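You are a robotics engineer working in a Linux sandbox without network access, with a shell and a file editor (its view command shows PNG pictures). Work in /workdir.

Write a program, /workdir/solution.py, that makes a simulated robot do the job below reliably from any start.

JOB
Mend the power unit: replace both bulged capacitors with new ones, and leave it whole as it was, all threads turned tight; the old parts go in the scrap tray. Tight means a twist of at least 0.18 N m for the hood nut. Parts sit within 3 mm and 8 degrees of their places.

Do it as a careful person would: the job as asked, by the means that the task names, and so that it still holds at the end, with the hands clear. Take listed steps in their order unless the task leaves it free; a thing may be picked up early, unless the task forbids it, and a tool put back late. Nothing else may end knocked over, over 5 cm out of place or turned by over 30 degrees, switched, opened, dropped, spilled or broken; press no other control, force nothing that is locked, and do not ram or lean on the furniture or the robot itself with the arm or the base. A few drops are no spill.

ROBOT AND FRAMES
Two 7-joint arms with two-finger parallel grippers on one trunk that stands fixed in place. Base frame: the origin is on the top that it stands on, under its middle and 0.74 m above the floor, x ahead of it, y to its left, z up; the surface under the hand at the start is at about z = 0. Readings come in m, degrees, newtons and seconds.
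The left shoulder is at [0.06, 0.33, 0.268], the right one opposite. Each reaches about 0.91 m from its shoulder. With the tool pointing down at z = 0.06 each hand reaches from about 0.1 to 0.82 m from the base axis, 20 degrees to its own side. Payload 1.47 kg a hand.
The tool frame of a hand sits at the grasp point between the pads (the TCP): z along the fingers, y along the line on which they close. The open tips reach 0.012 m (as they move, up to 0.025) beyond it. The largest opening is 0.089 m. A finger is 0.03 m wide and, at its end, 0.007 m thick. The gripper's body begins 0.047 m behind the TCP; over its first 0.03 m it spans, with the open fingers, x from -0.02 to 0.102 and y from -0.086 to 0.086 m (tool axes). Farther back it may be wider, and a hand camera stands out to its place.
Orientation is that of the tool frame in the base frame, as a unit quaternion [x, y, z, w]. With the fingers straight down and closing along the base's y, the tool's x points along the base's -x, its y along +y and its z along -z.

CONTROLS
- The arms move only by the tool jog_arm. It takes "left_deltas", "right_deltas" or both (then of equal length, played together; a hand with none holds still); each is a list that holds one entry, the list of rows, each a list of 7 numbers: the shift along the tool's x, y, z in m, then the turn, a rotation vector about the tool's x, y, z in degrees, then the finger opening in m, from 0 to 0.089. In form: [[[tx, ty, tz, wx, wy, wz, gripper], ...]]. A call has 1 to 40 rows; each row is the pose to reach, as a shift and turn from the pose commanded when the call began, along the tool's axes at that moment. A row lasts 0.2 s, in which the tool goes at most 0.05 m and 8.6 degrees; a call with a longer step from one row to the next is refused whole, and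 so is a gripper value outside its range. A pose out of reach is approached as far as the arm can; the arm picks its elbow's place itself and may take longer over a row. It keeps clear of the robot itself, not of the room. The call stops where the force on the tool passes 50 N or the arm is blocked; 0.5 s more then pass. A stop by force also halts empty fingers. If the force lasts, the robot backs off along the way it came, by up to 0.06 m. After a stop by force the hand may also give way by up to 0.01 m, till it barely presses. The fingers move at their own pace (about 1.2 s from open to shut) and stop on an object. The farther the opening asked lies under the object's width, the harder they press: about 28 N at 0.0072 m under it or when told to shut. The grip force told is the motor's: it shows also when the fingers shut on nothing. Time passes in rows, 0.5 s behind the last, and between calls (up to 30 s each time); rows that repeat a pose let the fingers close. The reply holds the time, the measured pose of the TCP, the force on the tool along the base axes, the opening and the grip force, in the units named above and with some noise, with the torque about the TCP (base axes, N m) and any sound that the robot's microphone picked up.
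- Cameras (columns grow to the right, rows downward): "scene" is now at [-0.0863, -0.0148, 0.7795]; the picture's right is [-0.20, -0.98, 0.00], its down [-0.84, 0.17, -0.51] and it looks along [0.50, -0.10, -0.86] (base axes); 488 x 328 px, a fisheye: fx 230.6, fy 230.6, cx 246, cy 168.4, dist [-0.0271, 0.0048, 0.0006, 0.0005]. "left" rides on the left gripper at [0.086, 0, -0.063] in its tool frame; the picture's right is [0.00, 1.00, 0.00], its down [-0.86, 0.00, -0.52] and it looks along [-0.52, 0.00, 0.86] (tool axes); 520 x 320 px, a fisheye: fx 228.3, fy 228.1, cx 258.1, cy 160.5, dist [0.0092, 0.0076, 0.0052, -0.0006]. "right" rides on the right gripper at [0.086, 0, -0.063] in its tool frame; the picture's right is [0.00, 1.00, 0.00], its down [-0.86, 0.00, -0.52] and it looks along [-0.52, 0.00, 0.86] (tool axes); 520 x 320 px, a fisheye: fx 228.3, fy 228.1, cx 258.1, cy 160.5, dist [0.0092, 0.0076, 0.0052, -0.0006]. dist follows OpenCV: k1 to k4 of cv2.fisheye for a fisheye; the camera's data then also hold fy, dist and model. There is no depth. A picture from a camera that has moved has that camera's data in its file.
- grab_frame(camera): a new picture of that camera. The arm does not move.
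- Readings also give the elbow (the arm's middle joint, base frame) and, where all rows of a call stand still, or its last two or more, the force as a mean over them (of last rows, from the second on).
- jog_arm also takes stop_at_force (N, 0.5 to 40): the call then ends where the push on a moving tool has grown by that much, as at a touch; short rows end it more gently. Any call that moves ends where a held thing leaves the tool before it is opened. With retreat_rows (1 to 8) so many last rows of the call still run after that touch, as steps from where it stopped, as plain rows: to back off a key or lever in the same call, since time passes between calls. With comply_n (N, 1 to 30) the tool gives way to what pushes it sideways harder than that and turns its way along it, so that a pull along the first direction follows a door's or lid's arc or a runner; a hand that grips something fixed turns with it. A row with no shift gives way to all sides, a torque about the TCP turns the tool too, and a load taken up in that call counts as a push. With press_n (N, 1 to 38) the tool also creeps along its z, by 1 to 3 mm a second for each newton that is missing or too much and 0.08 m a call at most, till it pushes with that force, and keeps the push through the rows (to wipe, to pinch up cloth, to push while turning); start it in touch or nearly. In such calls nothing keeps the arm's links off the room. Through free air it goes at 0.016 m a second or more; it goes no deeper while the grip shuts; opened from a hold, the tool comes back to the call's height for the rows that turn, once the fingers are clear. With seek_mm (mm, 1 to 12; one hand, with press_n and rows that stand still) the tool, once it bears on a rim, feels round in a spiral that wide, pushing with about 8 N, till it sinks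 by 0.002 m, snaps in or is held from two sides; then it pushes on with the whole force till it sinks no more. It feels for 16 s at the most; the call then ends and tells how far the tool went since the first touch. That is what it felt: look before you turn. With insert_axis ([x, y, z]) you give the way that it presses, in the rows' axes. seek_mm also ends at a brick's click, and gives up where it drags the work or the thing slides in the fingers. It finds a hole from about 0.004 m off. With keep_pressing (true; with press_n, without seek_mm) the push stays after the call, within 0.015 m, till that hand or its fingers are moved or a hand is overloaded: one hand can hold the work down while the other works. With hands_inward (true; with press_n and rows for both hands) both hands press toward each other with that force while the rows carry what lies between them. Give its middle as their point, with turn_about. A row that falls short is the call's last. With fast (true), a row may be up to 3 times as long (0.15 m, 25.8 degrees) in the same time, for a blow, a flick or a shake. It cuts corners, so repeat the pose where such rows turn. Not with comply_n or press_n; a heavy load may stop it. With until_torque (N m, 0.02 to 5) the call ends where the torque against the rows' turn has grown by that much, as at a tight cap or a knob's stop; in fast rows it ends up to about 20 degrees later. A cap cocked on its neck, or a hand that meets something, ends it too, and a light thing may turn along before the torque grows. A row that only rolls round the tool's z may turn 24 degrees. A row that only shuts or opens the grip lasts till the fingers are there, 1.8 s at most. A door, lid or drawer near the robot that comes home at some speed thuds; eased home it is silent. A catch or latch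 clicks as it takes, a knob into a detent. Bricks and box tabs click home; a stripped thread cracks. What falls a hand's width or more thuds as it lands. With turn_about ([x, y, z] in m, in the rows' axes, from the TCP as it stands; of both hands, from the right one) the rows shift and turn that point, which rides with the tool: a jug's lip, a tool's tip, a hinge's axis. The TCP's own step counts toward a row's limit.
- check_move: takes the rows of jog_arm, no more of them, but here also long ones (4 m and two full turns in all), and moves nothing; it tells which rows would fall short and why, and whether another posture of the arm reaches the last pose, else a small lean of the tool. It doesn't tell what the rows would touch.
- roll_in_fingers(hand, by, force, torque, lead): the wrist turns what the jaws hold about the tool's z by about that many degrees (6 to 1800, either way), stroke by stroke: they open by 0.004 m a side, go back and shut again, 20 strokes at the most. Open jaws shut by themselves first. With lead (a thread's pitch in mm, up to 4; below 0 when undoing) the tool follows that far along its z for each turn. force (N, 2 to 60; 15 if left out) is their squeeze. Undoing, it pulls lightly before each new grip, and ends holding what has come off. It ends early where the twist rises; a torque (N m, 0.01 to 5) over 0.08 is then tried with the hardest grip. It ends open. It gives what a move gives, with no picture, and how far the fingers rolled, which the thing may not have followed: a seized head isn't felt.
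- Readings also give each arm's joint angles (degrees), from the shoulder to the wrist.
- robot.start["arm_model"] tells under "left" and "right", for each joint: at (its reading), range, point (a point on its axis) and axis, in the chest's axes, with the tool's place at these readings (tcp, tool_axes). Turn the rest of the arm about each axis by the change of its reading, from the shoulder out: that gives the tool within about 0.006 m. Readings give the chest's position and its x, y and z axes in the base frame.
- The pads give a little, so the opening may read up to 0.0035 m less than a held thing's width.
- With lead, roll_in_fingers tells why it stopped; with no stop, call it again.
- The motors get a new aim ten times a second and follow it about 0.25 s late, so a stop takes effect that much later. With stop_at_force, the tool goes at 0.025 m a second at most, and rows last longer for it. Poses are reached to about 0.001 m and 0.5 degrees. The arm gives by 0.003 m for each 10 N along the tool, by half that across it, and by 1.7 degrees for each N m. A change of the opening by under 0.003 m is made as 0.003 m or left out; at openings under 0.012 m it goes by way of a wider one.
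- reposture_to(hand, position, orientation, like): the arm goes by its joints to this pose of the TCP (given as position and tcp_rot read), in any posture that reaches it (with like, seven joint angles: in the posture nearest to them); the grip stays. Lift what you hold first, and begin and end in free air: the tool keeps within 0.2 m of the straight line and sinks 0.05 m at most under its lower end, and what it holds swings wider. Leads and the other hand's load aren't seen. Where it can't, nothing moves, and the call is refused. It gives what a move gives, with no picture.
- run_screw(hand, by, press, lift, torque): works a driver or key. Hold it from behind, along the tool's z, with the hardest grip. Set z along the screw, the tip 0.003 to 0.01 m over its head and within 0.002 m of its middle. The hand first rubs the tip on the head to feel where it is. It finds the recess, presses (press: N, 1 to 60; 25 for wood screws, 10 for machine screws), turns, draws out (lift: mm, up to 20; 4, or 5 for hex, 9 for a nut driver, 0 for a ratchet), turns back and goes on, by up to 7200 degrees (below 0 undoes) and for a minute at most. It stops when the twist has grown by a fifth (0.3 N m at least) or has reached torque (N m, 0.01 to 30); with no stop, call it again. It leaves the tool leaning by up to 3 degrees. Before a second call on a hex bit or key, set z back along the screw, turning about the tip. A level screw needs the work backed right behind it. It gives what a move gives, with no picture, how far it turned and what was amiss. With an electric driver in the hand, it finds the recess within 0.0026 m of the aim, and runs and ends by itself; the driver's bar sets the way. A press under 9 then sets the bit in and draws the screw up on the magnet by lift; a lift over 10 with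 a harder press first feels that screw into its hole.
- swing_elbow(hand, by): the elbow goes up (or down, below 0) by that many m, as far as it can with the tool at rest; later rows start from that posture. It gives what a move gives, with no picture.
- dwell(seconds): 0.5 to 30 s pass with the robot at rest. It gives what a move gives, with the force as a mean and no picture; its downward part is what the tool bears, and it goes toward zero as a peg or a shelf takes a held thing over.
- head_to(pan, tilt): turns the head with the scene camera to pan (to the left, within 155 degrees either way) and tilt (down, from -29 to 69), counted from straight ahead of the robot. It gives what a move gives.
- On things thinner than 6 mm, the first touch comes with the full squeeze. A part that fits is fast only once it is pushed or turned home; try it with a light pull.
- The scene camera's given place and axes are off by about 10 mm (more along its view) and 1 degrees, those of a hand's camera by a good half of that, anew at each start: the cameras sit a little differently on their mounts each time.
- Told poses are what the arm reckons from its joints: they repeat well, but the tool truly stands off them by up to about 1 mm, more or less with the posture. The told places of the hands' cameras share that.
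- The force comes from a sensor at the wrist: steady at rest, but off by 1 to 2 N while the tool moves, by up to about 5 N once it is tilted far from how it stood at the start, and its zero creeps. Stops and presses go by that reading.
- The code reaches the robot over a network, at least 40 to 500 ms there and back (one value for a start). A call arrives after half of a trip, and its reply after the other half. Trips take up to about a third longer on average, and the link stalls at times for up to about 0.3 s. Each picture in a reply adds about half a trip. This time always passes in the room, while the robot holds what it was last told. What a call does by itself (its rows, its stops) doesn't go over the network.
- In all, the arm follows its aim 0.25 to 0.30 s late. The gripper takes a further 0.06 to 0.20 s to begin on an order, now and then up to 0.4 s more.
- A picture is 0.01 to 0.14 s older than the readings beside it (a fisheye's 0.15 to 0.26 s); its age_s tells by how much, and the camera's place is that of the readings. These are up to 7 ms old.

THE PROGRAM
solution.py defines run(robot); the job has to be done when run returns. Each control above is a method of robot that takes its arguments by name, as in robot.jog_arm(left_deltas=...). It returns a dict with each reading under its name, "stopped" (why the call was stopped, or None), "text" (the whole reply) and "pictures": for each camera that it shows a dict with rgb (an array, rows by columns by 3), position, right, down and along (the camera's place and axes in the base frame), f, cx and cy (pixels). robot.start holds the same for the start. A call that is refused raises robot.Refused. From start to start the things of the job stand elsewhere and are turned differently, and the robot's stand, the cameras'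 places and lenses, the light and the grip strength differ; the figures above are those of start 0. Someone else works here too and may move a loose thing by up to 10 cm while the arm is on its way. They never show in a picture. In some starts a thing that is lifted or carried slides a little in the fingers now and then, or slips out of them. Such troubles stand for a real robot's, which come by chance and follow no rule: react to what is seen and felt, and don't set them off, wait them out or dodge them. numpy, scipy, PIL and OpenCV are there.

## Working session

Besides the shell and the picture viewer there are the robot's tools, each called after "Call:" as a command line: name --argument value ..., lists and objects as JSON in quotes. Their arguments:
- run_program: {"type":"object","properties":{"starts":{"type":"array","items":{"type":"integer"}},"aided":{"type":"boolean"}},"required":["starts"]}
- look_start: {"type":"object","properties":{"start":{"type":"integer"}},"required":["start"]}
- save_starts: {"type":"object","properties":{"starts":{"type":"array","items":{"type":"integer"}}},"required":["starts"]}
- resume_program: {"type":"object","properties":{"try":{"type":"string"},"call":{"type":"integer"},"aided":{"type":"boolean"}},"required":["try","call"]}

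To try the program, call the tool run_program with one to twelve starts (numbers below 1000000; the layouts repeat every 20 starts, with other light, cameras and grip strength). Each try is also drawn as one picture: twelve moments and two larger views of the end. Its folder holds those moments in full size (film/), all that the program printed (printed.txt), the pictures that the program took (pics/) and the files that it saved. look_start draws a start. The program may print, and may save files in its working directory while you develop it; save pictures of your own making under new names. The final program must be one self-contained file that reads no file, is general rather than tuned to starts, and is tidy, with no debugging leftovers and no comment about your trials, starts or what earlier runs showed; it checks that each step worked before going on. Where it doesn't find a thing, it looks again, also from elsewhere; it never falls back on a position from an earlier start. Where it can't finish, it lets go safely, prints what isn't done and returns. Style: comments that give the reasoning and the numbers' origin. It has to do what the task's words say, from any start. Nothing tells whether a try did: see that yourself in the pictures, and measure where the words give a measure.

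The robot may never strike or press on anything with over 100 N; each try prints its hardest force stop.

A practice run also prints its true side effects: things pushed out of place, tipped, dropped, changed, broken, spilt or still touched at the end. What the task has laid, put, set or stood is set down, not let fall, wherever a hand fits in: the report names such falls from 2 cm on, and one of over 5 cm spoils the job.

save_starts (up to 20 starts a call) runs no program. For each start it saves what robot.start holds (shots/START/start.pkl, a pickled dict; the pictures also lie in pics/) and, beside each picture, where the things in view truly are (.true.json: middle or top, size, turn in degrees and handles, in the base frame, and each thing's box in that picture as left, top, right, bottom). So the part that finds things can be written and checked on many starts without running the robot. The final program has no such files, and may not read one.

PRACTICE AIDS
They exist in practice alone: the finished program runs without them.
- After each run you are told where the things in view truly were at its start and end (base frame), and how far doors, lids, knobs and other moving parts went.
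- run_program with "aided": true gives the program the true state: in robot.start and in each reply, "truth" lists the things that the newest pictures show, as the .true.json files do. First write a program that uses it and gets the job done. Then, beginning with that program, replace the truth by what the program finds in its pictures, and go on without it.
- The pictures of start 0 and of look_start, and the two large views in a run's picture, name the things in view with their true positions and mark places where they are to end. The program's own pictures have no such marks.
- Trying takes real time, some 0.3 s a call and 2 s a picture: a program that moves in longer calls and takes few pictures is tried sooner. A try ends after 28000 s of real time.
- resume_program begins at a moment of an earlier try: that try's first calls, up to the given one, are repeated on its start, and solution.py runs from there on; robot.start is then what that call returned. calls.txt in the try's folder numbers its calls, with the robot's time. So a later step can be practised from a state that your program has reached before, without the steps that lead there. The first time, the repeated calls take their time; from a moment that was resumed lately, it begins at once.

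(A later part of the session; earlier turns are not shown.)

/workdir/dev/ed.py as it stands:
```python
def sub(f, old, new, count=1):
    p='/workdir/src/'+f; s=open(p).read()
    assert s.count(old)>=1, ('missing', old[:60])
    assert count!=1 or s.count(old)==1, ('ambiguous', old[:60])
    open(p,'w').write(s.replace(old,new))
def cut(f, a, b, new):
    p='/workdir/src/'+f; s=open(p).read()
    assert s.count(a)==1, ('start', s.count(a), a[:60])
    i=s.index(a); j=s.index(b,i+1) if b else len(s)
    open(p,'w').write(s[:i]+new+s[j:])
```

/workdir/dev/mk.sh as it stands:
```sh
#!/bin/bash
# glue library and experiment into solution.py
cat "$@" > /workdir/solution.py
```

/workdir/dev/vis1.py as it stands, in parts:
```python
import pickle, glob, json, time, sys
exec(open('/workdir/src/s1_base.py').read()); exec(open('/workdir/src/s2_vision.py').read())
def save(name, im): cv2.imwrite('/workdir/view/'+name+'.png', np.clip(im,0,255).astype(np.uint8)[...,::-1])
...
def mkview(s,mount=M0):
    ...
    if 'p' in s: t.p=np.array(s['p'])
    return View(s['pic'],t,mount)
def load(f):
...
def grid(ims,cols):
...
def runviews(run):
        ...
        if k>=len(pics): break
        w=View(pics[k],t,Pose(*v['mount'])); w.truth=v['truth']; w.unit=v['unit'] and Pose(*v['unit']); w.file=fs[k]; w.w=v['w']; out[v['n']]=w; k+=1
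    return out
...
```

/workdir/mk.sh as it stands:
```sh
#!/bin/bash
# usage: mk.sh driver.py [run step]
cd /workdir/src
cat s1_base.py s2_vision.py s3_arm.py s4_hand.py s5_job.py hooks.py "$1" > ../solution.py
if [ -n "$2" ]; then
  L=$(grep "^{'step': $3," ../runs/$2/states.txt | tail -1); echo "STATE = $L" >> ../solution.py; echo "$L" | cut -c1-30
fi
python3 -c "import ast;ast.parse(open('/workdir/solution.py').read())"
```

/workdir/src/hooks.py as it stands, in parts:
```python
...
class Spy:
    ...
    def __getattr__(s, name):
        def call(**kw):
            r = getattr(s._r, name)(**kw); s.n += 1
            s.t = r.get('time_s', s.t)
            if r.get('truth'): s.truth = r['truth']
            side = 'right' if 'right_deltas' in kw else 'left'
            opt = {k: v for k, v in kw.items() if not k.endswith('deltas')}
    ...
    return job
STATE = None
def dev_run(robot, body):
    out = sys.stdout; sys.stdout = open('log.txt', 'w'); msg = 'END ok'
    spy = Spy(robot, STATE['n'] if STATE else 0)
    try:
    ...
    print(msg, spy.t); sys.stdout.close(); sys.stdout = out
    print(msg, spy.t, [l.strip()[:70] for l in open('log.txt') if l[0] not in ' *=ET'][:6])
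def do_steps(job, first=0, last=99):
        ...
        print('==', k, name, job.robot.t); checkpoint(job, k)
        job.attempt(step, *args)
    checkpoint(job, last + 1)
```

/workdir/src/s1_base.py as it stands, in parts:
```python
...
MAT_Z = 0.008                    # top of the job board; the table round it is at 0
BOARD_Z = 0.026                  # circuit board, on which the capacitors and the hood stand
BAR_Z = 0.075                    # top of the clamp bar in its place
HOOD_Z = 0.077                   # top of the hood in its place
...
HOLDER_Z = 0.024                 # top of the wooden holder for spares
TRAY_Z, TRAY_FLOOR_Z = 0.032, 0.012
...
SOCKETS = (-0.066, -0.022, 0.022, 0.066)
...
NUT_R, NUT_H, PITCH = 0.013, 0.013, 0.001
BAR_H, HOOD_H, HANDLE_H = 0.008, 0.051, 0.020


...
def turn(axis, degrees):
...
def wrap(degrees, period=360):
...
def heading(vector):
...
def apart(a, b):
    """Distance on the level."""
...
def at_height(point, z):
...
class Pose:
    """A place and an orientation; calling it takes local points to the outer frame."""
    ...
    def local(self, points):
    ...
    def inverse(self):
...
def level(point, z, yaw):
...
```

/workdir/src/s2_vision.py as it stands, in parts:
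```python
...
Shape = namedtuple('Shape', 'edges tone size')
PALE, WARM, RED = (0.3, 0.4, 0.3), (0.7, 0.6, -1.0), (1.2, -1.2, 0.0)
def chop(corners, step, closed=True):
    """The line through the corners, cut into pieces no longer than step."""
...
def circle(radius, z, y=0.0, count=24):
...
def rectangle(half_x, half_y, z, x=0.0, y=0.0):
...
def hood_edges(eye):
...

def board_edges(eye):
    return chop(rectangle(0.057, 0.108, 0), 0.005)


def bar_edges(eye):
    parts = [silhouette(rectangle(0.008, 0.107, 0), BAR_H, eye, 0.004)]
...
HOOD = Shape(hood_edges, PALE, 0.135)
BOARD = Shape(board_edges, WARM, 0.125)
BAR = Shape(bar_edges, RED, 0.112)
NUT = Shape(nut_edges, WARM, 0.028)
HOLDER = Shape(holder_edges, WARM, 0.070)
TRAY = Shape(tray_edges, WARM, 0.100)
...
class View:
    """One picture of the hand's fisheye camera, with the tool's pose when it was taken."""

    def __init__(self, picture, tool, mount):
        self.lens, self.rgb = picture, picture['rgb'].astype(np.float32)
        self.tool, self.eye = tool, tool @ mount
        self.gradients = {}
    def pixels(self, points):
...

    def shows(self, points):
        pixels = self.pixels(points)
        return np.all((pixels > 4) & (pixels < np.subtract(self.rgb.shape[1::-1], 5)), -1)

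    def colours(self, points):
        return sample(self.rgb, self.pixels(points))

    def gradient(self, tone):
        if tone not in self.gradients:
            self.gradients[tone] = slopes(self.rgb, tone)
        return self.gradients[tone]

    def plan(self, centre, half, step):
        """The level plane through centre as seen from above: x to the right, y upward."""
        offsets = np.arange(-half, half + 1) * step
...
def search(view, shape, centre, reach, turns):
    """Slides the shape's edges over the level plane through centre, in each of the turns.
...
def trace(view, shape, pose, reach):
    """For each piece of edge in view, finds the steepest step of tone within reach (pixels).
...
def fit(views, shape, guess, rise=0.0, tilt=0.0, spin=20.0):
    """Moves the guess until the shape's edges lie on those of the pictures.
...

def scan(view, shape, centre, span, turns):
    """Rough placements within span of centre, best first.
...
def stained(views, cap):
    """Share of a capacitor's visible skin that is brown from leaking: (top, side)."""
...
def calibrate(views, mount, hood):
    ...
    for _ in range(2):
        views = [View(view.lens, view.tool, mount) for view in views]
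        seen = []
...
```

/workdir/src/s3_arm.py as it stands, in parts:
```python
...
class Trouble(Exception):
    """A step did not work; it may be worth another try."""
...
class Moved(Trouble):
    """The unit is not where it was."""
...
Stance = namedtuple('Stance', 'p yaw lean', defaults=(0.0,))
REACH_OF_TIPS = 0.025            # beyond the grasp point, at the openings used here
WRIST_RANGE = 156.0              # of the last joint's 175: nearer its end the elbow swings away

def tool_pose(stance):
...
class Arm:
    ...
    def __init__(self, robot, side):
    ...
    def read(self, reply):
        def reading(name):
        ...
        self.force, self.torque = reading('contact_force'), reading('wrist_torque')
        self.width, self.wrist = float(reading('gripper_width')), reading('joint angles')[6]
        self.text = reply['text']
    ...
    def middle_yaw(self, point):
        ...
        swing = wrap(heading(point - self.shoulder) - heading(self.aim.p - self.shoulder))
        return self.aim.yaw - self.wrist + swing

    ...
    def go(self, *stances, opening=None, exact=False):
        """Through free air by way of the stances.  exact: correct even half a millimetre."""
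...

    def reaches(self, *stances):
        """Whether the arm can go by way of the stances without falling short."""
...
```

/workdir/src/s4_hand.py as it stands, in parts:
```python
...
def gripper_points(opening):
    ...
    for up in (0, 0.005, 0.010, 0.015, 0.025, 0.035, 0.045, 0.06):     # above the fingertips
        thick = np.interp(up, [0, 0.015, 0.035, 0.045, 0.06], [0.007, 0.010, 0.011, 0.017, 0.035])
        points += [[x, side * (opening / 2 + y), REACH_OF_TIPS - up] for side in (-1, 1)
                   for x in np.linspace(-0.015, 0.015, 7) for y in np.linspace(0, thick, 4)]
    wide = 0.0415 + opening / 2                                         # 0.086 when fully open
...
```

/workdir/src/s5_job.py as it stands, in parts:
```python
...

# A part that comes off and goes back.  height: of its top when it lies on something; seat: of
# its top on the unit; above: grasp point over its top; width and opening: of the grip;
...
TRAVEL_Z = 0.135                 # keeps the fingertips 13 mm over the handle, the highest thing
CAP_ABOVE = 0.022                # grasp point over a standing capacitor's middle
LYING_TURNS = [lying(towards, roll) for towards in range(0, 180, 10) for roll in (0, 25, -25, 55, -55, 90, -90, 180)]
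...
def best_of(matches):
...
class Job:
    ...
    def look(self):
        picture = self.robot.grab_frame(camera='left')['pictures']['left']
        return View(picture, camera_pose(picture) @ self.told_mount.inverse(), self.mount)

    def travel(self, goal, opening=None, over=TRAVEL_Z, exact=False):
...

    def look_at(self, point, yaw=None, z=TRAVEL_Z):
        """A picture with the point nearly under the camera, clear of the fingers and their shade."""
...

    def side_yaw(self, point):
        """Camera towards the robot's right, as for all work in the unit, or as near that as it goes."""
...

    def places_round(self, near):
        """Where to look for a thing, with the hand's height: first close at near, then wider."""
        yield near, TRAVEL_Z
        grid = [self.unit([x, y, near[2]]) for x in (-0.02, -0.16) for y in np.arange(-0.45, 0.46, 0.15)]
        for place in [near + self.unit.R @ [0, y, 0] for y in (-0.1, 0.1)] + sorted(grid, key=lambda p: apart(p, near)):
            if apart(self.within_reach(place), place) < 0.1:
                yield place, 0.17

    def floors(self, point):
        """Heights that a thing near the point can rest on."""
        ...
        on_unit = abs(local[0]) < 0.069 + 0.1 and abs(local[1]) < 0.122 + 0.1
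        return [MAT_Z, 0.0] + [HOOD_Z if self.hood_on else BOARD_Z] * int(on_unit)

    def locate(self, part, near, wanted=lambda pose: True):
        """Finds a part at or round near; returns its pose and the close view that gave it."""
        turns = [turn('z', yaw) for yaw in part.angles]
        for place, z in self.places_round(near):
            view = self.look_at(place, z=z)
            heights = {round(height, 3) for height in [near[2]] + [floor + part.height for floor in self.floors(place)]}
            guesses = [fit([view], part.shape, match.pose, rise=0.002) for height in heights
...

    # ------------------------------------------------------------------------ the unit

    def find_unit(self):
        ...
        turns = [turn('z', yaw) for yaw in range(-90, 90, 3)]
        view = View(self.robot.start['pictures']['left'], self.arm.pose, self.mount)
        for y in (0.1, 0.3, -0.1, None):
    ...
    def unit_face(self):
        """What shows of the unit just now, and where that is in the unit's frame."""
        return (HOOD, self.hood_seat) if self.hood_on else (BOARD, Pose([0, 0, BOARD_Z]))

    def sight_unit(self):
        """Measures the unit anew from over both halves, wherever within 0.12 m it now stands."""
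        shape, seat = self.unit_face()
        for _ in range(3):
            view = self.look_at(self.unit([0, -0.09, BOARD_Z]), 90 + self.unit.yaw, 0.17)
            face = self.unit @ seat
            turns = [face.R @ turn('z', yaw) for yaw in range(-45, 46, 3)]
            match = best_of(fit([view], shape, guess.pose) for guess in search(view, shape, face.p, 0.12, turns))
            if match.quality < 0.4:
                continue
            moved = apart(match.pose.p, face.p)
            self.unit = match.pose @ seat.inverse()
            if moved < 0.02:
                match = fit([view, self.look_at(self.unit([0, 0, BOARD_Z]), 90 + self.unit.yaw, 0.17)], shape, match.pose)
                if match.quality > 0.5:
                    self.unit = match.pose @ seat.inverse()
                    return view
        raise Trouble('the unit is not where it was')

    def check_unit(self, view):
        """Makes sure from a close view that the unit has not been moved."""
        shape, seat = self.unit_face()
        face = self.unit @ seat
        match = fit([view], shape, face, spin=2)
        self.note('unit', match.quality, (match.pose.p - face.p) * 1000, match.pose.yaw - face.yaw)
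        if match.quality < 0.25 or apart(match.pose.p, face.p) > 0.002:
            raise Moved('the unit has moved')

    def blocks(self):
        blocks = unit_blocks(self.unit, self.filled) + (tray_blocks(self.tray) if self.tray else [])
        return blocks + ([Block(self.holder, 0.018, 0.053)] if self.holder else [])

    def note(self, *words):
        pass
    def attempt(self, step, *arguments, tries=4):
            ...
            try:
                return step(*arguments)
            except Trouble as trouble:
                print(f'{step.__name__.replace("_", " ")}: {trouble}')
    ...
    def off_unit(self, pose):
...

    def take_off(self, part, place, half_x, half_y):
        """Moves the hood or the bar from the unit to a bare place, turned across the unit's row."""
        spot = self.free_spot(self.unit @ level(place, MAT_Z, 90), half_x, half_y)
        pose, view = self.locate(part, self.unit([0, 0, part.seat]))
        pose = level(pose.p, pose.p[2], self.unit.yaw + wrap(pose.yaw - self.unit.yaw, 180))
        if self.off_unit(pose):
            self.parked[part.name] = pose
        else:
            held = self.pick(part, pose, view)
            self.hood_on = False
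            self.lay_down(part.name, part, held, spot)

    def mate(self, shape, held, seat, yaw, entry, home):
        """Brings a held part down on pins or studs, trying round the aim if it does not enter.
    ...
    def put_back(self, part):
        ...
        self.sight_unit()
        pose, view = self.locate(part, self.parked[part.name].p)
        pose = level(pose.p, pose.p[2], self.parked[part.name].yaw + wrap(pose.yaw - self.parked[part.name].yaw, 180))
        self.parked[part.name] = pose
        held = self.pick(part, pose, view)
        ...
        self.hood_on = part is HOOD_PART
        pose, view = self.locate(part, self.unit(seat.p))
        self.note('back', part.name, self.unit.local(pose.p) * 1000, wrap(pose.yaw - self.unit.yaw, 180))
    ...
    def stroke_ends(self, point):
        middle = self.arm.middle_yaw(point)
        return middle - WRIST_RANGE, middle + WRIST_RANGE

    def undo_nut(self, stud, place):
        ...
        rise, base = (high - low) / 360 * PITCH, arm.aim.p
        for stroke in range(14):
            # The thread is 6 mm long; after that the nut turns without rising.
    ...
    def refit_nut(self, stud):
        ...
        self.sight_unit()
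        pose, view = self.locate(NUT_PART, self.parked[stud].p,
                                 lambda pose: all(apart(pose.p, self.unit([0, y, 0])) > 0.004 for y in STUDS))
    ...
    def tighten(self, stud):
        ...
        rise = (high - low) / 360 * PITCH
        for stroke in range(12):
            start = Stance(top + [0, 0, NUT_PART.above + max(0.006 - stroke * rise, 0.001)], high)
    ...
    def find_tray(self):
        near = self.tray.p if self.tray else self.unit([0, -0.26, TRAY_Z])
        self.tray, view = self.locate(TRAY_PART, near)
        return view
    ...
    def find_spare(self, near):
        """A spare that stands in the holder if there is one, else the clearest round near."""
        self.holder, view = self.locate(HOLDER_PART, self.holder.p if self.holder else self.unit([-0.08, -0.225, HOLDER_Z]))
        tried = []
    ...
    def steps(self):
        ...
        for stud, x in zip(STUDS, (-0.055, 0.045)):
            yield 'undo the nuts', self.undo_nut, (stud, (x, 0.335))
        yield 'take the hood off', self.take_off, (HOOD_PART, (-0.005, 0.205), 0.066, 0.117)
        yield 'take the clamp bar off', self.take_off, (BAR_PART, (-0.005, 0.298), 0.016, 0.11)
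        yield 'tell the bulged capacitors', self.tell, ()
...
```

```bash
cd /workdir; cat > dev/t2.py <<'E'
exec(open('/workdir/dev/vis1.py').read())
V=runviews('013_start41'); u=V[69].unit
ims=[]
for n in (81,83):
    v=V[n]; im=v.plan(u([0,0,BOARD_Z]),280,0.0005)[:,100:-100]
    im=np.clip(255*(np.clip(im,0,255)/255)**0.8,0,255).astype(np.uint8).copy()
    for a in board_edges(0).mean(1)[::3]: cv2.circle(im,(int(180+a[0]*2000),int(280-a[1]*2000)),1,(255,0,255),-1)
    ims.append(im)
    t=trace(v,BOARD,u@Pose([0,0,BOARD_Z]),3); print(np.round(t[5],1)[::3]); print(np.round(t[3]-(v.pixels(u(t[0]+[0,0,BOARD_Z]))*t[1]).sum(1),1)[::3])
V=runviews('013_start58'); v=V[55]; im=np.clip(255*(v.rgb/255)**0.8,0,255).astype(np.uint8).copy()
m=fit([v],HOOD,v.unit@Pose([0,0,HOOD_Z]),rise=0.002); print(m.quality,(m.pose.p-v.unit.p)*1000)
for a in v.pixels(m.pose(hood_edges(0).mean(1)))[-60:]: cv2.circle(im,tuple(int(x*16) for x in a),12,(255,0,255),-1,cv2.LINE_AA,4)
ims.append(im)
save('a',grid(ims,3))
E
python3 dev/t2.py
```

```text
[ 0.3  0.   0.9 -0.1  0.2  0.9  0.9  0.4  0.4  0.7 -0.4  0.4  1.   0.9  0.9  0.9  0.9  0.9  0.9  0.9  0.9  0.8  0.7  0.9  0.9  0.7  0.8  0.8  0.9  0.9  0.9  0.9  0.5 -0.9 -0.9 -0.9 -0.9 -0.9  0.9
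  0.9  0.8 -0.9 -0.9 -0.4  0.1]
[ 1.   3.   0.6 -1.6 -3.   0.5  0.6  1.6 -2.1  1.   3.   0.5 -0.7 -0.9 -0.5 -0.5 -0.6 -0.6 -0.6 -0.9 -0.9 -0.4 -0.2 -0.1  0.2  0.9  0.   0.7  0.1  0.1 -1.  -0.5 -1.5 -3.  -3.  -3.  -3.  -3.  -0.4
  0.  -0.2 -2.5 -2.5  1.6 -3. ]
[0.9 0.9 0.9 0.9 0.5 0.9 0.9 1.  0.9 0.9 0.9 0.9 0.9 0.9 0.9 0.9 0.9 0.8 0.8 0.8 0.8 0.8 0.9 0.7 0.2 0.6 0.2 0.  0.3 0.9 0.8 0.9 0.  0.8 0.4 0.7]
[ 0.9  0.5  0.7  0.6  1.7  0.7  0.9  0.2 -0.6 -0.5 -0.9 -0.9 -0.7 -0.6 -0.7 -0.5 -0.5 -0.2  0.2 -1.5 -0.2 -0.6 -0.4 -1.6 -2.1 -1.9 -2.  -2.  -1.9  0.  -0.9 -0.9 -1.5 -1.1 -1.  -0.7]
0.620456663316847 [-0.47  0.39 76.71]
```

View /workdir/view/a.png

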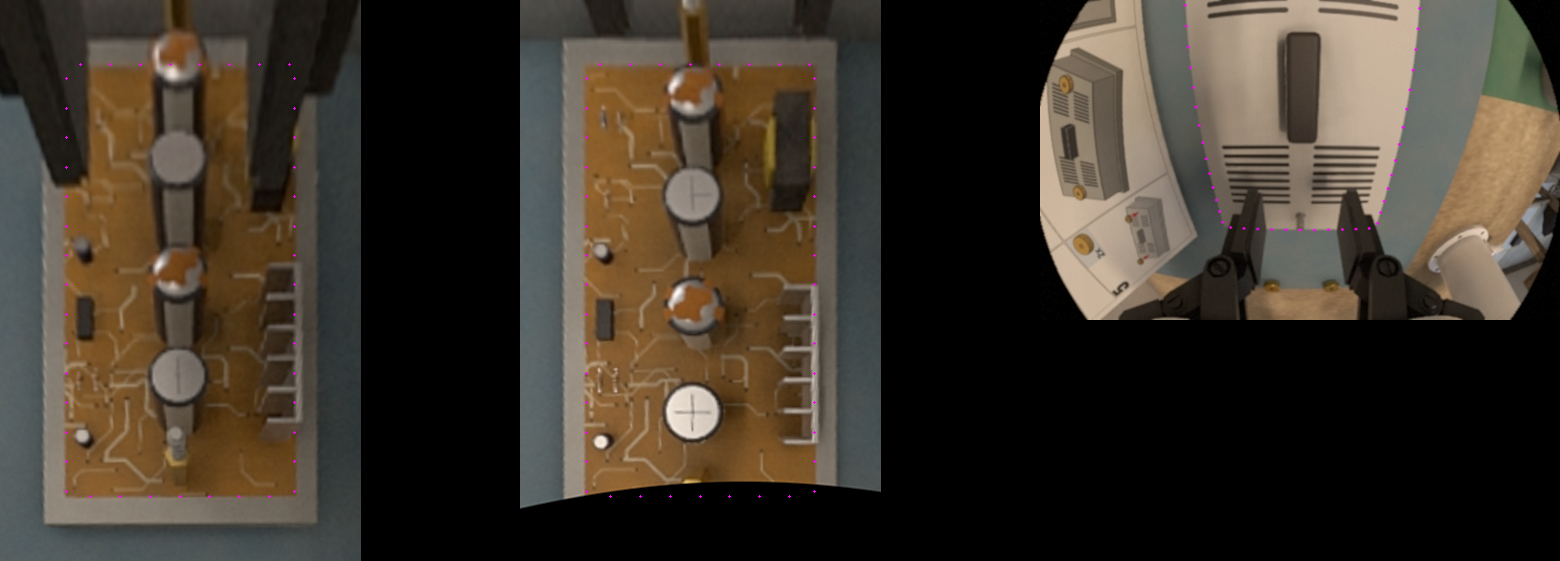

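```bash
cd /workdir; cat > src/d_x.py <<'E'
def body(job):
    a=job.arm; r=job.robot
    print(r.start['arm_model']['left'])
    job.park_right_arm()
    def sw(by=0.5):
        rep=r.swing_elbow(hand='left',by=by); a.read(rep); print('   elbow',rep['left_elbow'])
    for p,yaw in (((0.35,0.15,0.17),90),((0.29,0.41,0.22),90),((0.35,0.15,0.135),90),((0.39,0.5,0.135),90),((0.35,-0.05,0.135),90),((0.35,0.30,0.135),180),((0.3,-0.2,0.135),90)):
        a.go(Stance(np.array(p),yaw)); sw()
    sw()
    for p,yaw in (((0.29,0.41,0.22),90),((0.35,0.15,0.135),90),((0.39,0.5,0.135),90),((0.35,-0.05,0.135),90)):
        s=Stance(np.array(p),yaw); az=heading(s.p-a.shoulder)
        rep=r.reposture_to(hand='left',position=list(p),orientation=Rotation.from_matrix(tool_pose(s).R).as_quat().tolist(),like=[az+90,-10,0,140,0,50,yaw-az-180]); a.read(rep); a.aim=s
        print('   elbow',rep['left_elbow'])
def run(robot): dev_run(robot, body)
E
./mk.sh d_x.py
```

```text
(no output)
```

Call:
run_program --starts '[58]'

```text
start 58: the program ran to its end; ended at 8 s after 3 calls; force stops 0; side effects: none; picture: runs/014_start58/film.png
truly, at the start (base frame, m): vented hood middle [0.349, 0.05, 0.062], turned -90.0 degrees; capacitor middle [0.202, -0.157, 0.02], turned 28.0 degrees; capacitor middle [0.264, -0.249, 0.025], turned -111.0 degrees; hood nut middle [0.349, 0.148, 0.083], turned -90.0 degrees; hood nut middle [0.349, -0.048, 0.083], turned -90.0 degrees; scrap top [0.384, -0.185, 0.012], turned -90.0 degrees; scrap tray middle [0.384, -0.185, 0.02], turned -90.0 degrees; power unit middle [0.349, 0.05, 0.05], turned -90.0 degrees; power unit leaflet middle [0.585, 0.05, 0.141], turned -90.0 degrees; power job board middle [0.424, 0.05, 0.012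], turned -90.0 degrees; caddy leaflet middle [0.479, -0.6, 0.133], turned -90.0 degrees
truly, at the end (base frame, m): vented hood middle [0.349, 0.05, 0.062], turned -90.0 degrees; capacitor middle [0.202, -0.157, 0.02], turned 28.0 degrees; capacitor middle [0.264, -0.249, 0.025], turned -111.0 degrees; hood nut middle [0.349, 0.148, 0.083], turned -90.0 degrees; hood nut middle [0.349, -0.048, 0.083], turned -90.0 degrees; scrap top [0.384, -0.185, 0.012], turned -90.0 degrees; power unit middle [0.349, 0.05, 0.05], turned -90.0 degrees; power job board middle [0.424, 0.05, 0.012], turned -90.0 degrees; power unit leaflet middle [0.585, 0.05, 0.141], turned -90.0 degrees; pocket torch middle [0.035, -0.635, 0.048], turned -86.0 degrees; screen cloth middle [0.243, -0.736, 0.02], its own corners [[0.127, -0.691, 0.001], [0.174, -0.81, 0.001], [0.308, -0.753, 0.001], [0.254, -0.635, 0.001]], 20% lying open; scrap tray middle [0.384, -0.185, 0.02], turned -90.0 degrees; caddy leaflet middle [0.479, -0.6, 0.133], turned -90.0 degrees; valve carton middle [-0.035, -0.635, 0.038], turned -86.0 degrees
END Refused 0.5 is not a number from -0.4 to 0.4 7.5 ["{'at': [60.67, -22.02, -22.55, 124.01, -8.45, 76.63, -138.36], 'range'", 'Refused: 0.5 is not a number from -0.4 to 0.4']
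```

```bash
cd /workdir; head -1 runs/014_start58/log.txt; Q=1 W=330 dev/lg.sh 014_start58 1 | sed 's/F=.*q=/q=/; s/.position.*like/like/'; grep elbow runs/014_start58/log.txt | grep -v 'p=' | tr '\n' ' '
```

```text
{'at': [60.67, -22.02, -22.55, 124.01, -8.45, 76.63, -138.36], 'range': [[-175.0, 175.0], [-116.0, 118.0], [-175.0, 175.0], [-3.0, 181.0], [-175.0, 175.0], [-95.0, 178.0], [-175.0, 175.0]], 'point': [[0.06, 0.33, 0.0], [0.06, 0.33, 0.0], [0.0062, 0.4258, 0.2717], [0.0458, 0.3964, 0.2898], [0.3158, 0.172, 0.2851], [0.3158, 0.172, 0.2851], [0.3726, 0.1215, 0.1881]], 'axis': [[0.0, 0.0, -1.0], [0.8718, 0.4898, 0.0], [0.1836, -0.3268, -0.9271], [0.6311, 0.7623, -0.1437], [-0.7275, 0.6459, 0.2315], [0.6638, 0.7479, -0.0008], [0.0007, 0.0004, 1.0]], 'slides': [False, False, False, False, False, False, False], 'tcp': [0.3724, 0.1214, 0.0383], 'tool_axes': [[-1.0, -0.0009, 0.0007], [-0.0009, 1.0, -0.0004], [-0.0007, -0.0004, -1.0]]}
 [1] t=4.3 r17 p=[ 199.9 -600.7 360.1] yaw=-90.1 q=[ 28 -68 -42 120 -42 114 -100] 
 [2] t=7.5 l12 p=[349.9 150.3 169.5] yaw=-269.9 q=[ 42 -21 -10 148 -5 53 -54] 
Traceback (most recent call last):
Refused: 0.5 is not a number from -0.4 to 0.4
END Refused 0.5 is not a number from -0.4 to 0.4 7.5
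```

```bash
cd /workdir; sed -i 's/by=0.5/by=0.4/; s/like=\[az+90,/like=[-az,/; /arm_model/d' src/d_x.py; ./mk.sh d_x.py
```

```text
(no output)
```

Call:
run_program --starts '[58]' --aided true

```text
start 58: the program ran to its end; ended at 47 s after 20 calls; force stops 0; side effects: none; picture: runs/015_start58/film.png
truly, at the start (base frame, m): vented hood middle [0.349, 0.05, 0.062], turned -90.0 degrees; capacitor middle [0.202, -0.157, 0.02], turned 28.0 degrees; capacitor middle [0.264, -0.249, 0.025], turned -111.0 degrees; hood nut middle [0.349, 0.148, 0.083], turned -90.0 degrees; hood nut middle [0.349, -0.048, 0.083], turned -90.0 degrees; scrap top [0.384, -0.185, 0.012], turned -90.0 degrees; scrap tray middle [0.384, -0.185, 0.02], turned -90.0 degrees; power unit middle [0.349, 0.05, 0.05], turned -90.0 degrees; power unit leaflet middle [0.585, 0.05, 0.141], turned -90.0 degrees; power job board middle [0.424, 0.05, 0.012], turned -90.0 degrees; caddy leaflet middle [0.479, -0.6, 0.133], turned -90.0 degrees
truly, at the end (base frame, m): vented hood middle [0.349, 0.05, 0.062], turned -90.0 degrees; capacitor middle [0.202, -0.157, 0.02], turned 28.0 degrees; capacitor middle [0.264, -0.249, 0.025], turned -111.0 degrees; hood nut middle [0.349, 0.148, 0.083], turned -90.0 degrees; hood nut middle [0.349, -0.048, 0.083], turned -90.0 degrees; scrap top [0.384, -0.185, 0.012], turned -90.0 degrees; power unit middle [0.349, 0.05, 0.05], turned -90.0 degrees; power job board middle [0.424, 0.05, 0.012], turned -90.0 degrees; scrap tray middle [0.384, -0.185, 0.02], turned -90.0 degrees; power unit leaflet middle [0.585, 0.05, 0.141], turned -90.0 degrees; pocket torch middle [0.035, -0.635, 0.048], turned -86.0 degrees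; screen cloth middle [0.243, -0.736, 0.02], its own corners [[0.127, -0.691, 0.001], [0.174, -0.81, 0.001], [0.308, -0.753, 0.001], [0.254, -0.635, 0.001]], 20% lying open; caddy leaflet middle [0.479, -0.6, 0.133], turned -90.0 degrees; valve carton middle [-0.035, -0.635, 0.038], turned -86.0 degrees
END ok 47.2 []
```

```bash
cd /workdir; Q=1 W=330 dev/lg.sh 015_start58 1 | sed 's/F=.*q=/q=/; s/.position.*like/like/'; grep elbow runs/015_start58/log.txt | grep -v 'p=' | tr '\n' ' '
```

```text
 [1] t=4.1 r17 p=[ 200.3 -600.4 360.2] yaw=-90.0 q=[ 28 -68 -42 120 -42 114 -100] 
 [2] t=7.4 l12 p=[349.9 149.7 169.4] yaw=-269.8 q=[ 42 -21 -10 148 -4 53 -54] 
 [3] t=8.6 l {'hand': 'left' 'by': 0.4} p=[350. 149.7 169.6] yaw=-269.9 q=[ 42 -21 -10 148 -5 53 -54] left hand out of reach approached as far as the arm can: row 1
 [4] t=11.1 l8 p=[289.4 409.9 219.6] yaw=-269.9 q=[ 19 -56 -30 155 -25 78 -83] 
 [5] t=12.8 l {'hand': 'left' 'by': 0.4} p=[289.6 409.6 219.6] yaw=-269.9 q=[ -14 -48 -4 157 -3 71 -106] left hand out of reach approached as far as the arm can: row 1
 [6] t=15.4 l8 p=[349.5 149.1 135. ] yaw=-269.9 q=[ 2 -19 30 150 13 47 -68] 
 [7] t=16.6 l {'hand': 'left' 'by': 0.4} p=[349.6 149.4 135.1] yaw=-269.9 q=[ 2 -19 30 150 13 47 -68] left hand out of reach approached as far as the arm can: row 1
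 [8] t=19.4 l9 p=[389. 500.1 134.7] yaw=-269.8 q=[ -21 -11 -7 145 -2 46 -116] 
 [9] t=20.6 l {'hand': 'left' 'by': 0.4} p=[389. 500.1 134.7] yaw=-269.8 q=[ -21 -11 -7 145 -2 46 -116] left hand out of reach approached as far as the arm can: row 1
 [10] t=24.3 l14 p=[349.5 -50.1 135.1] yaw=-269.8 q=[ 9 12 45 123 -11 49 -29] 
 [11] t=25.5 l {'hand': 'left' 'by': 0.4} p=[349.8 -49.5 135.1] yaw=-269.8 q=[ 9 12 45 123 -11 49 -29] left hand out of reach approached as far as the arm can: row 1
 [12] t=28.8 l12 p=[349.6 300.7 134.5] yaw=-179.8 q=[-16 -30 23 159 15 50 -6] 
 [13] t=30.2 l {'hand': 'left' 'by': 0.4} p=[349.4 300.2 134.7] yaw=-179.9 q=[ -2 -28 8 160 5 49 2] left hand out of reach approached as far as the arm can: row 1
 [14] t=33.9 l13 p=[ 299.8 -200. 134.6] yaw=-269.8 q=[ 38 31 34 96 -20 59 -12] 
 [15] t=35.1 l {'hand': 'left' 'by': 0.4} p=[ 300. -199.7 134.8] yaw=-269.8 q=[ 44 29 26 97 -14 58 -15] left hand out of reach approached as far as the arm can: row 1
 [16] t=36.3 l {'hand': 'left' 'by': 0.4} p=[ 299.9 -199.7 134.8] yaw=-269.8 q=[ 44 29 26 97 -14 58 -15] left hand out of reach approached as far as the arm can: row 1
 [17] t=39.2 l {'hand': 'left' like': [np.float64(-19.179008025810713) -10 0 140 0 50 np.float64(-109.17900802581072)]} p=[290.1 409.8 219.7] yaw=-269.9 q=[ -17 -48 -1 157 -1 71 -108] 
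 [18] t=41.5 l {'hand': 'left' like': [np.float64(31.827446576673115) -10 0 140 0 50 np.float64(-58.17255342332689)]} p=[349.7 149.6 135.3] yaw=-269.9 q=[ 42 -17 -10 151 -4 46 -55] 
 [19] t=43.8 l {'hand': 'left' like': [np.float64(-27.255328374943065) -10 0 140 0 50 np.float64(-117.25532837494306)]} p=[389.7 500.8 135.2] yaw=-270.0 q=[ -22 -11 -5 145 -1 46 -116] 
 [20] t=47.2 l {'hand': 'left' like': [np.float64(52.65065095535941) -10 0 140 0 50 np.float64(-37.349349044640576)]} p=[349.8 -49.7 135.4] yaw=-269.9 q=[ 51 8 2 123 -1 49 -37] 
END ok 47.2
   elbow [0.0238, 0.3749, 0.5602]    elbow [-0.1179, 0.289, 0.5028]    elbow [0.0048, 0.306, 0.5602]    elbow [0.0529, 0.334, 0.5658]    elbow [0.1478, 0.2791, 0.5481]    elbow [-0.0329, 0.3211, 0.5511]    elbow [0.1751, 0.1858, 0.502]    elbow [0.1751, 0.1858, 0.502]    elbow [-0.1151, 0.2771, 0.5028]    elbow [0.0381, 0.3621, 0.5629]    elbow [0.054, 0.3331, 0.566]    elbow [0.1181, 0.2561, 0.5508] 
```

```bash
cd /workdir; python3 - <<'E'
exec(open('/workdir/dev/ed.py').read())
sub('s2_vision.py','''    def __init__(self, picture, tool, mount):
        self.lens, self.rgb = picture, picture['rgb'].astype(np.float32)
        self.tool, self.eye = tool, tool @ mount''','''    def __init__(self, picture, tool, mount, opening):
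        self.lens, self.rgb = picture, picture['rgb'].astype(np.float32)
        self.tool, self.eye, self.opening = tool, tool @ mount, opening''')
cut('s2_vision.py','    def shows(self','    def colours','''    def shows(self, points):
        """Which points are in the picture and not behind a finger."""
        pixels = self.pixels(points)
        seen = np.all((pixels > 4) & (pixels < np.subtract(self.rgb.shape[1::-1], 5)), -1)
        eye = self.tool.local(self.eye.p)
        sight = self.tool.local(points) - eye
        for x in (0.015, 0.005, -0.005, -0.015):                        # slices through the fingers
            share = (x - eye[0]) / np.minimum(sight[..., 0], -1e-9)
            beside = np.abs(eye[1] + share * sight[..., 1]) - self.opening / 2
            up = REACH_OF_TIPS - eye[2] - share * sight[..., 2]
            seen &= (share > 1) | (up < -0.002) | (beside < -0.001) | (beside > finger_thickness(up) + 0.002)
        return seen

''')
sub('s2_vision.py','View(view.lens, view.tool, mount)','View(view.lens, view.tool, mount, view.opening)')
sub('s3_arm.py','REACH_OF_TIPS = 0.025            # beyond the grasp point, at the openings used here\n','')
sub('s1_base.py','''BAR_H, HOOD_H, HANDLE_H = 0.008, 0.051, 0.020
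''','''BAR_H, HOOD_H = 0.008, 0.051
REACH_OF_TIPS = 0.025            # of the fingers beyond the grasp point, at the openings used here


def finger_thickness(up):
    """Of a finger with its links, that far up from its tip."""
    return np.interp(up, [0, 0.015, 0.035, 0.045, 0.06], [0.007, 0.010, 0.012, 0.025, 0.040])
''')
sub('s4_hand.py','''        thick = np.interp(up, [0, 0.015, 0.035, 0.045, 0.06], [0.007, 0.010, 0.011, 0.017, 0.035])
''','')
sub('s4_hand.py','np.linspace(0, thick, 4)','np.linspace(0, finger_thickness(up), 4)')
E
sed -i "s/w=View(pics\[k\],t,Pose(\*v\['mount'\]))/w=View(pics[k],t,Pose(*v['mount']),v['w'])/; s/return View(s\['pic'\],t,mount)/return View(s['pic'],t,mount,0.089)/" dev/vis1.py
cat > dev/t2.py <<'E'
exec(open('/workdir/dev/vis1.py').read())
V=runviews('013_start41'); u=V[69].unit; vs=[V[n] for n in (69,71,81,83,85,87)]
for name,x0 in (('pcb',[0.057,0.108,0.026]),('base',[0.069,0.122,0.023])):
    x=np.array(x0+[0,0])
    for it in range(4):
        sh=Shape(lambda e:chop(rectangle(x[0],x[1],x[2],x[3],x[4]),0.005),WARM,0.1)
        T=[(v,trace(v,sh,u,2.0)) for v in vs]; xo=x.copy()
        def res(y):
            return np.concatenate([((v.pixels(u((t[0]-[xo[3],xo[4],0])*[y[0]/xo[0],y[1]/xo[1],0]+[y[3],y[4],y[2]]))*t[1]).sum(1)-t[3])*t[4] for v,t in T])
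        r=least_squares(res,x,loss='soft_l1',f_scale=0.3,x_scale=0.001); x=r.x
    print(name,x*1000,np.median(np.abs(r.fun)),[round(float(t[5].mean()),2) for v,t in T])
ims=[]
for n in (81,15,13):
    v=V[n]; im=np.clip(255*(v.rgb/255)**0.7,0,255).astype(np.uint8).copy()
    g=np.mgrid[-0.4:0.4:0.003,-0.4:0.4:0.003].reshape(2,-1).T; pts=np.column_stack([g+v.tool.p[:2],0*g[:,0]+0.02]); px=v.pixels(pts)
    for a in px[~v.shows(pts)]: 
        if 0<=a[0]<519 and 0<=a[1]<319: im[int(round(a[1])),int(round(a[0]))]=(255,0,255)
    ims.append(im[120:])
save('a',grid(ims,3))
E
python3 dev/t2.py
```

```text
pcb [ 58.23 107.88  25.15   0.19   0.07] 0.2146085540956656 [0.5, 0.42, 0.55, 0.87, 0.68, 0.88]
base [ 68.8  121.71  25.05  -0.11  -0.02] 0.12001417438849149 [0.9, 0.89, 0.93, 0.92, 0.9, 0.92]
```

View /workdir/view/a.png

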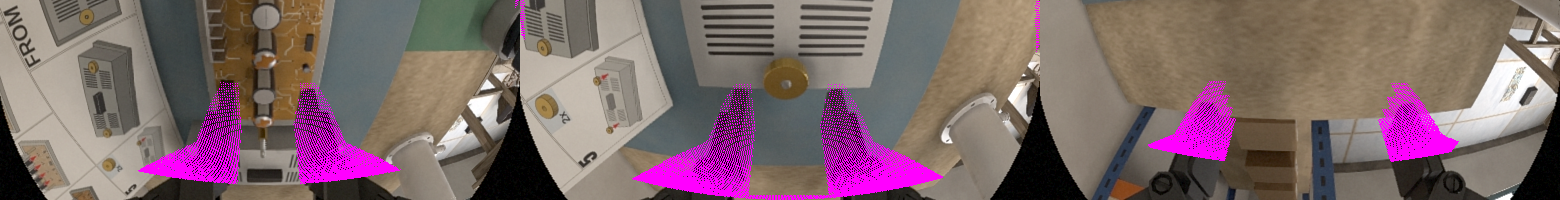

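```bash
cd /workdir; python3 - <<'E'
exec(open('/workdir/dev/ed.py').read())
cut('s2_vision.py','def board_edges','def bar_edges','''def base_edges(eye):
    """The open unit: the rim of its base, and the board but for the side of the heat sink."""
    board = np.roll(rectangle(0.058, 0.108, 0), 0, 0)
    return np.vstack([chop(rectangle(0.0688, 0.1217, 0), 0.005), chop(board, 0.005, closed=False)])


'''.replace("    board = np.roll(rectangle(0.058, 0.108, 0), 0, 0)\n","").replace("chop(board, 0.005, closed=False)","chop(rectangle(0.058, 0.108, 0), 0.005, closed=False)"))
sub('s2_vision.py','BOARD = Shape(board_edges, WARM, 0.125)','BASE = Shape(base_edges, WARM, 0.145)')
sub('s1_base.py','BOARD_Z = 0.026 ','BASE_Z = 0.025                   # rim of the unit\'s base\nBOARD_Z = 0.026 ')
sub('s2_vision.py','def scan(view','''def refine(view, shape, guess, reach=0.012, rise=0.002):
    """Fits a shape that is expected within reach, and some degrees, of the guess."""
    turns = [guess.R @ turn('z', angle) for angle in range(-8, 9, 2)]
    return fit([view], shape, search(view, shape, guess.p, reach, turns)[0].pose, rise)


def scan(view''')
sub('s3_arm.py',"self.width, self.wrist = float(reading('gripper_width')), reading('joint angles')[6]","self.width, self.joints = float(reading('gripper_width')), reading('joint angles')")
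sub('s3_arm.py',"self.aim.yaw - self.wrist + swing","self.aim.yaw - self.joints[6] + swing")
sub('s3_arm.py',"WRIST_RANGE = 156.0 ","WRIST_RANGE = 150.0 ")
sub('s3_arm.py','    def reaches(self','''    def straighten(self):
        """Puts the elbow back on top, the tool ending where it is; it may stray by some cm."""
        swing = heading(self.aim.p - self.shoulder)
        self.read(self.robot.reposture_to(
            hand=self.side, position=self.aim.p.tolist(), orientation=Rotation.from_matrix(tool_pose(self.aim).R).as_quat().tolist(),
            like=[-float(swing), 0, 0, 135, 0, 55, float(wrap(self.aim.yaw - swing - 180))]))

    def reaches(self''')

f='s5_job.py'
cut(f,'# A part that comes off','CAP_ABOVE =','''# A part that is looked for.  height: of its top over what it lies on; step: between the yaws
# that a search tries; seat: height of its top on the unit; above: of the grasp point over its
# top; width: between the shut fingers; opening: of the fingers as they come down round it.
Part = namedtuple('Part', 'name shape height step seat above width opening', defaults=[None] * 4)
HOOD_PART = Part('hood', HOOD, HOOD_H, 3, HOOD_Z, 0.028, 0.016, 0.040)
BAR_PART = Part('clamp bar', BAR, BAR_H, 2, BAR_Z, 0.0187, 0.016, 0.032)
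NUT_PART = Part('nut', NUT, NUT_H, 180, HOOD_Z + NUT_H, 0.0145, 2 * NUT_R, 0.040)
TRAY_PART = Part('tray', TRAY, TRAY_Z - MAT_Z, 5)
HOLDER_PART = Part('holder', HOLDER, HOLDER_Z - MAT_Z, 5)

TRAVEL_Z = 0.135                 # keeps the fingertips 13 mm over the handle, the highest thing
STROKE = 270.0                   # of the wrist, when it turns a nut
''')
sub(f,"self.told_mount.inverse(), self.mount)","self.told_mount.inverse(), self.mount, self.arm.width)")
sub(f,"self.arm.pose, self.mount)","self.arm.pose, self.mount, self.arm.width)")
cut(f,'    def look_at(','    def side_yaw','''    def look_at(self, point, yaw=None, z=TRAVEL_Z, size=0.0):
        """A picture with the point nearly under the camera, clear of the fingers and their shade.

        The picture ends just behind the camera, so a thing of some size is put further forward."""
        yaw = self.side_yaw(point) if yaw is None else yaw
        height = z + 0.063 - point[2]
        ahead = turn('z', yaw) @ [0.086 - max(0.22 * height, size - 0.2 * height), 0, 0]
        self.travel(Stance(self.within_reach(at_height(point, z) + ahead), yaw))
        return self.look()

''')
cut(f,'    def places_round','    def floors','''    def places_round(self, near):
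        """Where to look for a thing that is not just where it was expected, the nearest first."""
        grid = [self.unit([x, y, near[2]]) for x in (-0.02, -0.16) for y in np.arange(-0.45, 0.46, 0.15)]
        places = [near + self.unit.R @ [0, y, 0] for y in (0, -0.1, 0.1)] + sorted(grid, key=lambda p: apart(p, near))
        return [place for place in places if apart(self.within_reach(place), place) < 0.1]

''')
cut(f,'    def locate(','    # ------------------------------------------------------------------------ the unit','''    def locate(self, part, expected, wanted=lambda pose: True):
        """Finds a part where it is expected, else round there; returns its pose and a close view."""
        def confirm(guess):
            view = self.look_at(guess.p, z=max(TRAVEL_Z, guess.p[2] + 0.09), size=part.shape.size)
            match = best_of(refine(view, part.shape, Pose(guess.p + [0, 0, rise], guess.R)) for rise in (0, -MAT_Z, MAT_Z))
            self.note('locate', part.name, match.quality, match.pose.p * 1000, match.pose.yaw)
            if match.quality > 0.7 and wanted(match.pose):
                return level(match.pose.p, match.pose.p[2], expected.yaw + wrap(match.pose.yaw - expected.yaw, 180)), view

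        found = confirm(expected)
        turns = [turn('z', yaw) for yaw in range(0, 180, part.step)]
        for place in [] if found else self.places_round(expected.p):
            view = self.look_at(place, z=0.18, size=0.08)
            guesses = [fit([view], part.shape, match.pose, rise=0.004) for floor in self.floors(place)
                       for match in scan(view, part.shape, at_height(place, floor + part.height), 0.15, turns)[:3]]
            guesses = [match for match in guesses if match.quality > 0.5 and wanted(match.pose)]
            for match in sorted(guesses, key=lambda match: apart(match.pose.p, expected.p) - match.quality)[:2]:
                found = found or confirm(match.pose)
            if found:
                break
        if not found:
            raise Trouble(f'the {part.name} is not to be found')
        return found

''')
sub(f,"return [MAT_Z, 0.0] + [HOOD_Z if self.hood_on else BOARD_Z] * int(on_unit)","""off_mat = local[0] < -0.19 + 0.1 or abs(local[1]) > 0.36 - 0.1
        return [MAT_Z] + [0.0] * int(off_mat) + [HOOD_Z if self.hood_on else BOARD_Z] * int(on_unit)""")
sub(f,"(BOARD, Pose([0, 0, BOARD_Z]))","(BASE, Pose([0, 0, BASE_Z]))")
cut(f,'    def sight_unit','    def blocks','''    def sight_unit(self):
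        """Measures the unit anew, wherever within 0.12 m it now stands."""
        shape, seat = self.unit_face()
        for _ in range(3):
            face = self.unit @ seat
            view = self.look_at(face.p, 90 + self.unit.yaw, face.p[2] + 0.13, shape.size)
            match = refine(view, shape, face, rise=0)
            self.note('sight', match.quality, (match.pose.p - face.p) * 1000, match.pose.yaw - face.yaw)
            if match.quality < 0.6:
                turns = [face.R @ turn('z', yaw) for yaw in range(-45, 46, 3)]
                match = best_of(fit([view], shape, guess.pose) for guess in search(view, shape, face.p, 0.12, turns))
            if match.quality > 0.45:
                self.unit = match.pose @ seat.inverse()
                if match.quality > 0.6 and apart(match.pose.p, face.p) < 0.015:
                    return
        raise Trouble('the unit is not where it was')

    def check_unit(self, view):
        """Makes sure from a close view that the unit has not been moved."""
        shape, seat = self.unit_face()
        face = self.unit @ seat
        match = fit([view], shape, face, spin=2)
        self.note('unit', match.quality, (match.pose.p - face.p) * 1000, match.pose.yaw - face.yaw)
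        if match.quality < 0.3 or apart(match.pose.p, face.p) > 0.002:
            raise Moved('the unit has moved')

    def straighten_arm(self):
        """Straight moves let the elbow wander; it is set right high over the unit."""
        if abs(self.arm.joints[2]) > 30 and self.unit is not None:
            self.travel(Stance(self.unit([-0.02, -0.05, 0.22]), 90 + self.unit.yaw))
            self.arm.straighten()

''')
sub(f,'''            try:
                return step(*arguments)''','''            try:
                self.straighten_arm()
                return step(*arguments)''')
cut(f,'    def take_off','    def mate(','''    def take_off(self, part, place, half_x, half_y):
        """Moves the hood or the bar from the unit to a bare place, turned across the unit's row."""
        spot = self.free_spot(self.unit @ level(place, MAT_Z, 90), half_x, half_y)
        pose, view = self.locate(part, self.parked.get(part.name, self.unit @ Pose([0, 0, part.seat])))
        if self.off_unit(pose):
            self.parked[part.name] = pose
        else:
            held = self.pick(part, pose, view)
            self.hood_on = False
            self.lay_down(part.name, part, held, spot)

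''')
sub(f,'''        pose, view = self.locate(part, self.parked[part.name].p)
        pose = level(pose.p, pose.p[2], self.parked[part.name].yaw + wrap(pose.yaw - self.parked[part.name].yaw, 180))
''','''        pose, view = self.locate(part, self.parked[part.name])
''')
sub(f,"pose, view = self.locate(part, self.unit(seat.p))","pose, view = self.locate(part, self.unit @ seat)")
sub(f,"return middle - WRIST_RANGE, middle + WRIST_RANGE","return middle - STROKE / 2, middle + STROKE / 2")
sub(f,"self.locate(NUT_PART, self.parked[stud].p,","self.locate(NUT_PART, self.parked[stud],")
sub(f,"for stroke in range(12):","for stroke in range(14):")
sub(f,"""        near = self.tray.p if self.tray else self.unit([0, -0.26, TRAY_Z])
        self.tray, view = self.locate(TRAY_PART, near)""","""        self.tray, view = self.locate(TRAY_PART, self.tray or self.unit @ Pose([0, -0.26, TRAY_Z]))""")
sub(f,"self.holder.p if self.holder else self.unit([-0.08, -0.225, HOLDER_Z]))","self.holder or self.unit @ Pose([-0.08, -0.225, HOLDER_Z]))")
sub(f,'''        for place, z in self.places_round(near):
            if tried or apart(place, self.holder.p) > 0.02:
                view = self.look_at(place, z=z)''','''        for place in self.places_round(near):
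            if tried or apart(place, self.holder.p) > 0.02:
                view = self.look_at(place, z=0.16)''')
sub(f,"(stud, (x, 0.335))","(stud, (x, 0.296))")
sub(f,"(-0.005, 0.298), 0.016","(-0.005, 0.336), 0.016")
sub('hooks.py',"job.attempt(step, *args)","job.attempt(step, *args, tries=TRIES)")
sub('hooks.py',"STATE = None","STATE, TRIES, CAP_T = None, 2, 1500")
sub('hooks.py',"            s.t = r.get('time_s', s.t)\n","            s.t = r.get('time_s', s.t)\n            assert s.t < CAP_T, 'time cap'\n")
sub('hooks.py',"    print(msg, spy.t, [l.strip()[:70] for l in open('log.txt') if l[0] not in ' *=ET'][:6])","    print(msg, spy.t, [l.strip()[:70] for l in open('log.txt') if l[0] not in ' *=ETD<\\n'][:6])")
sub('hooks.py',"    spy = Spy(robot","    print('*', __import__('os').getcwd())\n    spy = Spy(robot")
E
cat > dev/t2.py <<'E'
exec(open('/workdir/dev/vis1.py').read())
V=runviews('013_start41'); u=V[69].unit
for n in (69,71,81,83):
    t=time.time(); m=refine(V[n],BASE,u@Pose([0.004,0.005,BASE_Z]),rise=0); print(n,m.quality,u.local(m.pose.p)*1000,time.time()-t)
m=best_of(fit([V[81]],BASE,g.pose) for g in search(V[81],BASE,u([0.05,0.06,BASE_Z]),0.12,[turn('z',a) for a in range(-45,46,3)])); print(m.quality,u.local(m.pose.p)*1000)
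for n in (69,71): m=refine(V[n],BAR,u@Pose([0.004,0.005,BAR_Z])); print(n,m.quality,u.local(m.pose.p)*1000)
for n in (54,56): m=refine(V[n],HOOD,u@Pose([0.004,0.005,HOOD_Z])); print(n,m.quality,u.local(m.pose.p)*1000)
for n in (15,34): m=refine(V[n],NUT,u@Pose([0.004,0.098 if n==15 else -0.098,0.09])); print(n,m.quality,u.local(m.pose.p)*1000)
print({y:stained([V[81],V[83]],u@level([0,y],0.046,-90)) for y in SOCKETS})
E
python3 dev/t2.py; ./mk.sh d_all.py
```

```text
69 0.6460334435084264 [ 0.07  0.09 25.  ] 0.1838078498840332
71 0.72716991002947 [-0.13  0.11 25.  ] 0.14790129661560059
81 0.7959115479925842 [-0.24  0.08 25.  ] 0.10646247863769531
83 0.7214128454590575 [-0.25 -0.27 25.  ] 0.1287825107574463
0.7958995503471507 [-0.24  0.07 25.  ]
69 0.7556495464432339 [ 0.13 -1.78 75.73]
71 0.9680571783611919 [-0.   -0.   74.75]
54 0.7051421319074097 [ 0.12 -0.1  76.86]
56 0.8647911610411146 [-0.19 -0.26 76.94]
15 0.8568889645205733 [ 0.51 95.78 93.02]
34 0.8836928814687381 [   0.29 -100.86   93.78]
{-0.066: [np.float64(0.0), np.float64(0.0)], -0.022: [np.float64(0.5906735751295337), np.float64(0.0)], 0.022: [np.float64(0.0), np.float64(0.11827956989247312)], 0.066: [np.float64(0.6735751295336787), np.float64(0.07954545454545454)]}
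```

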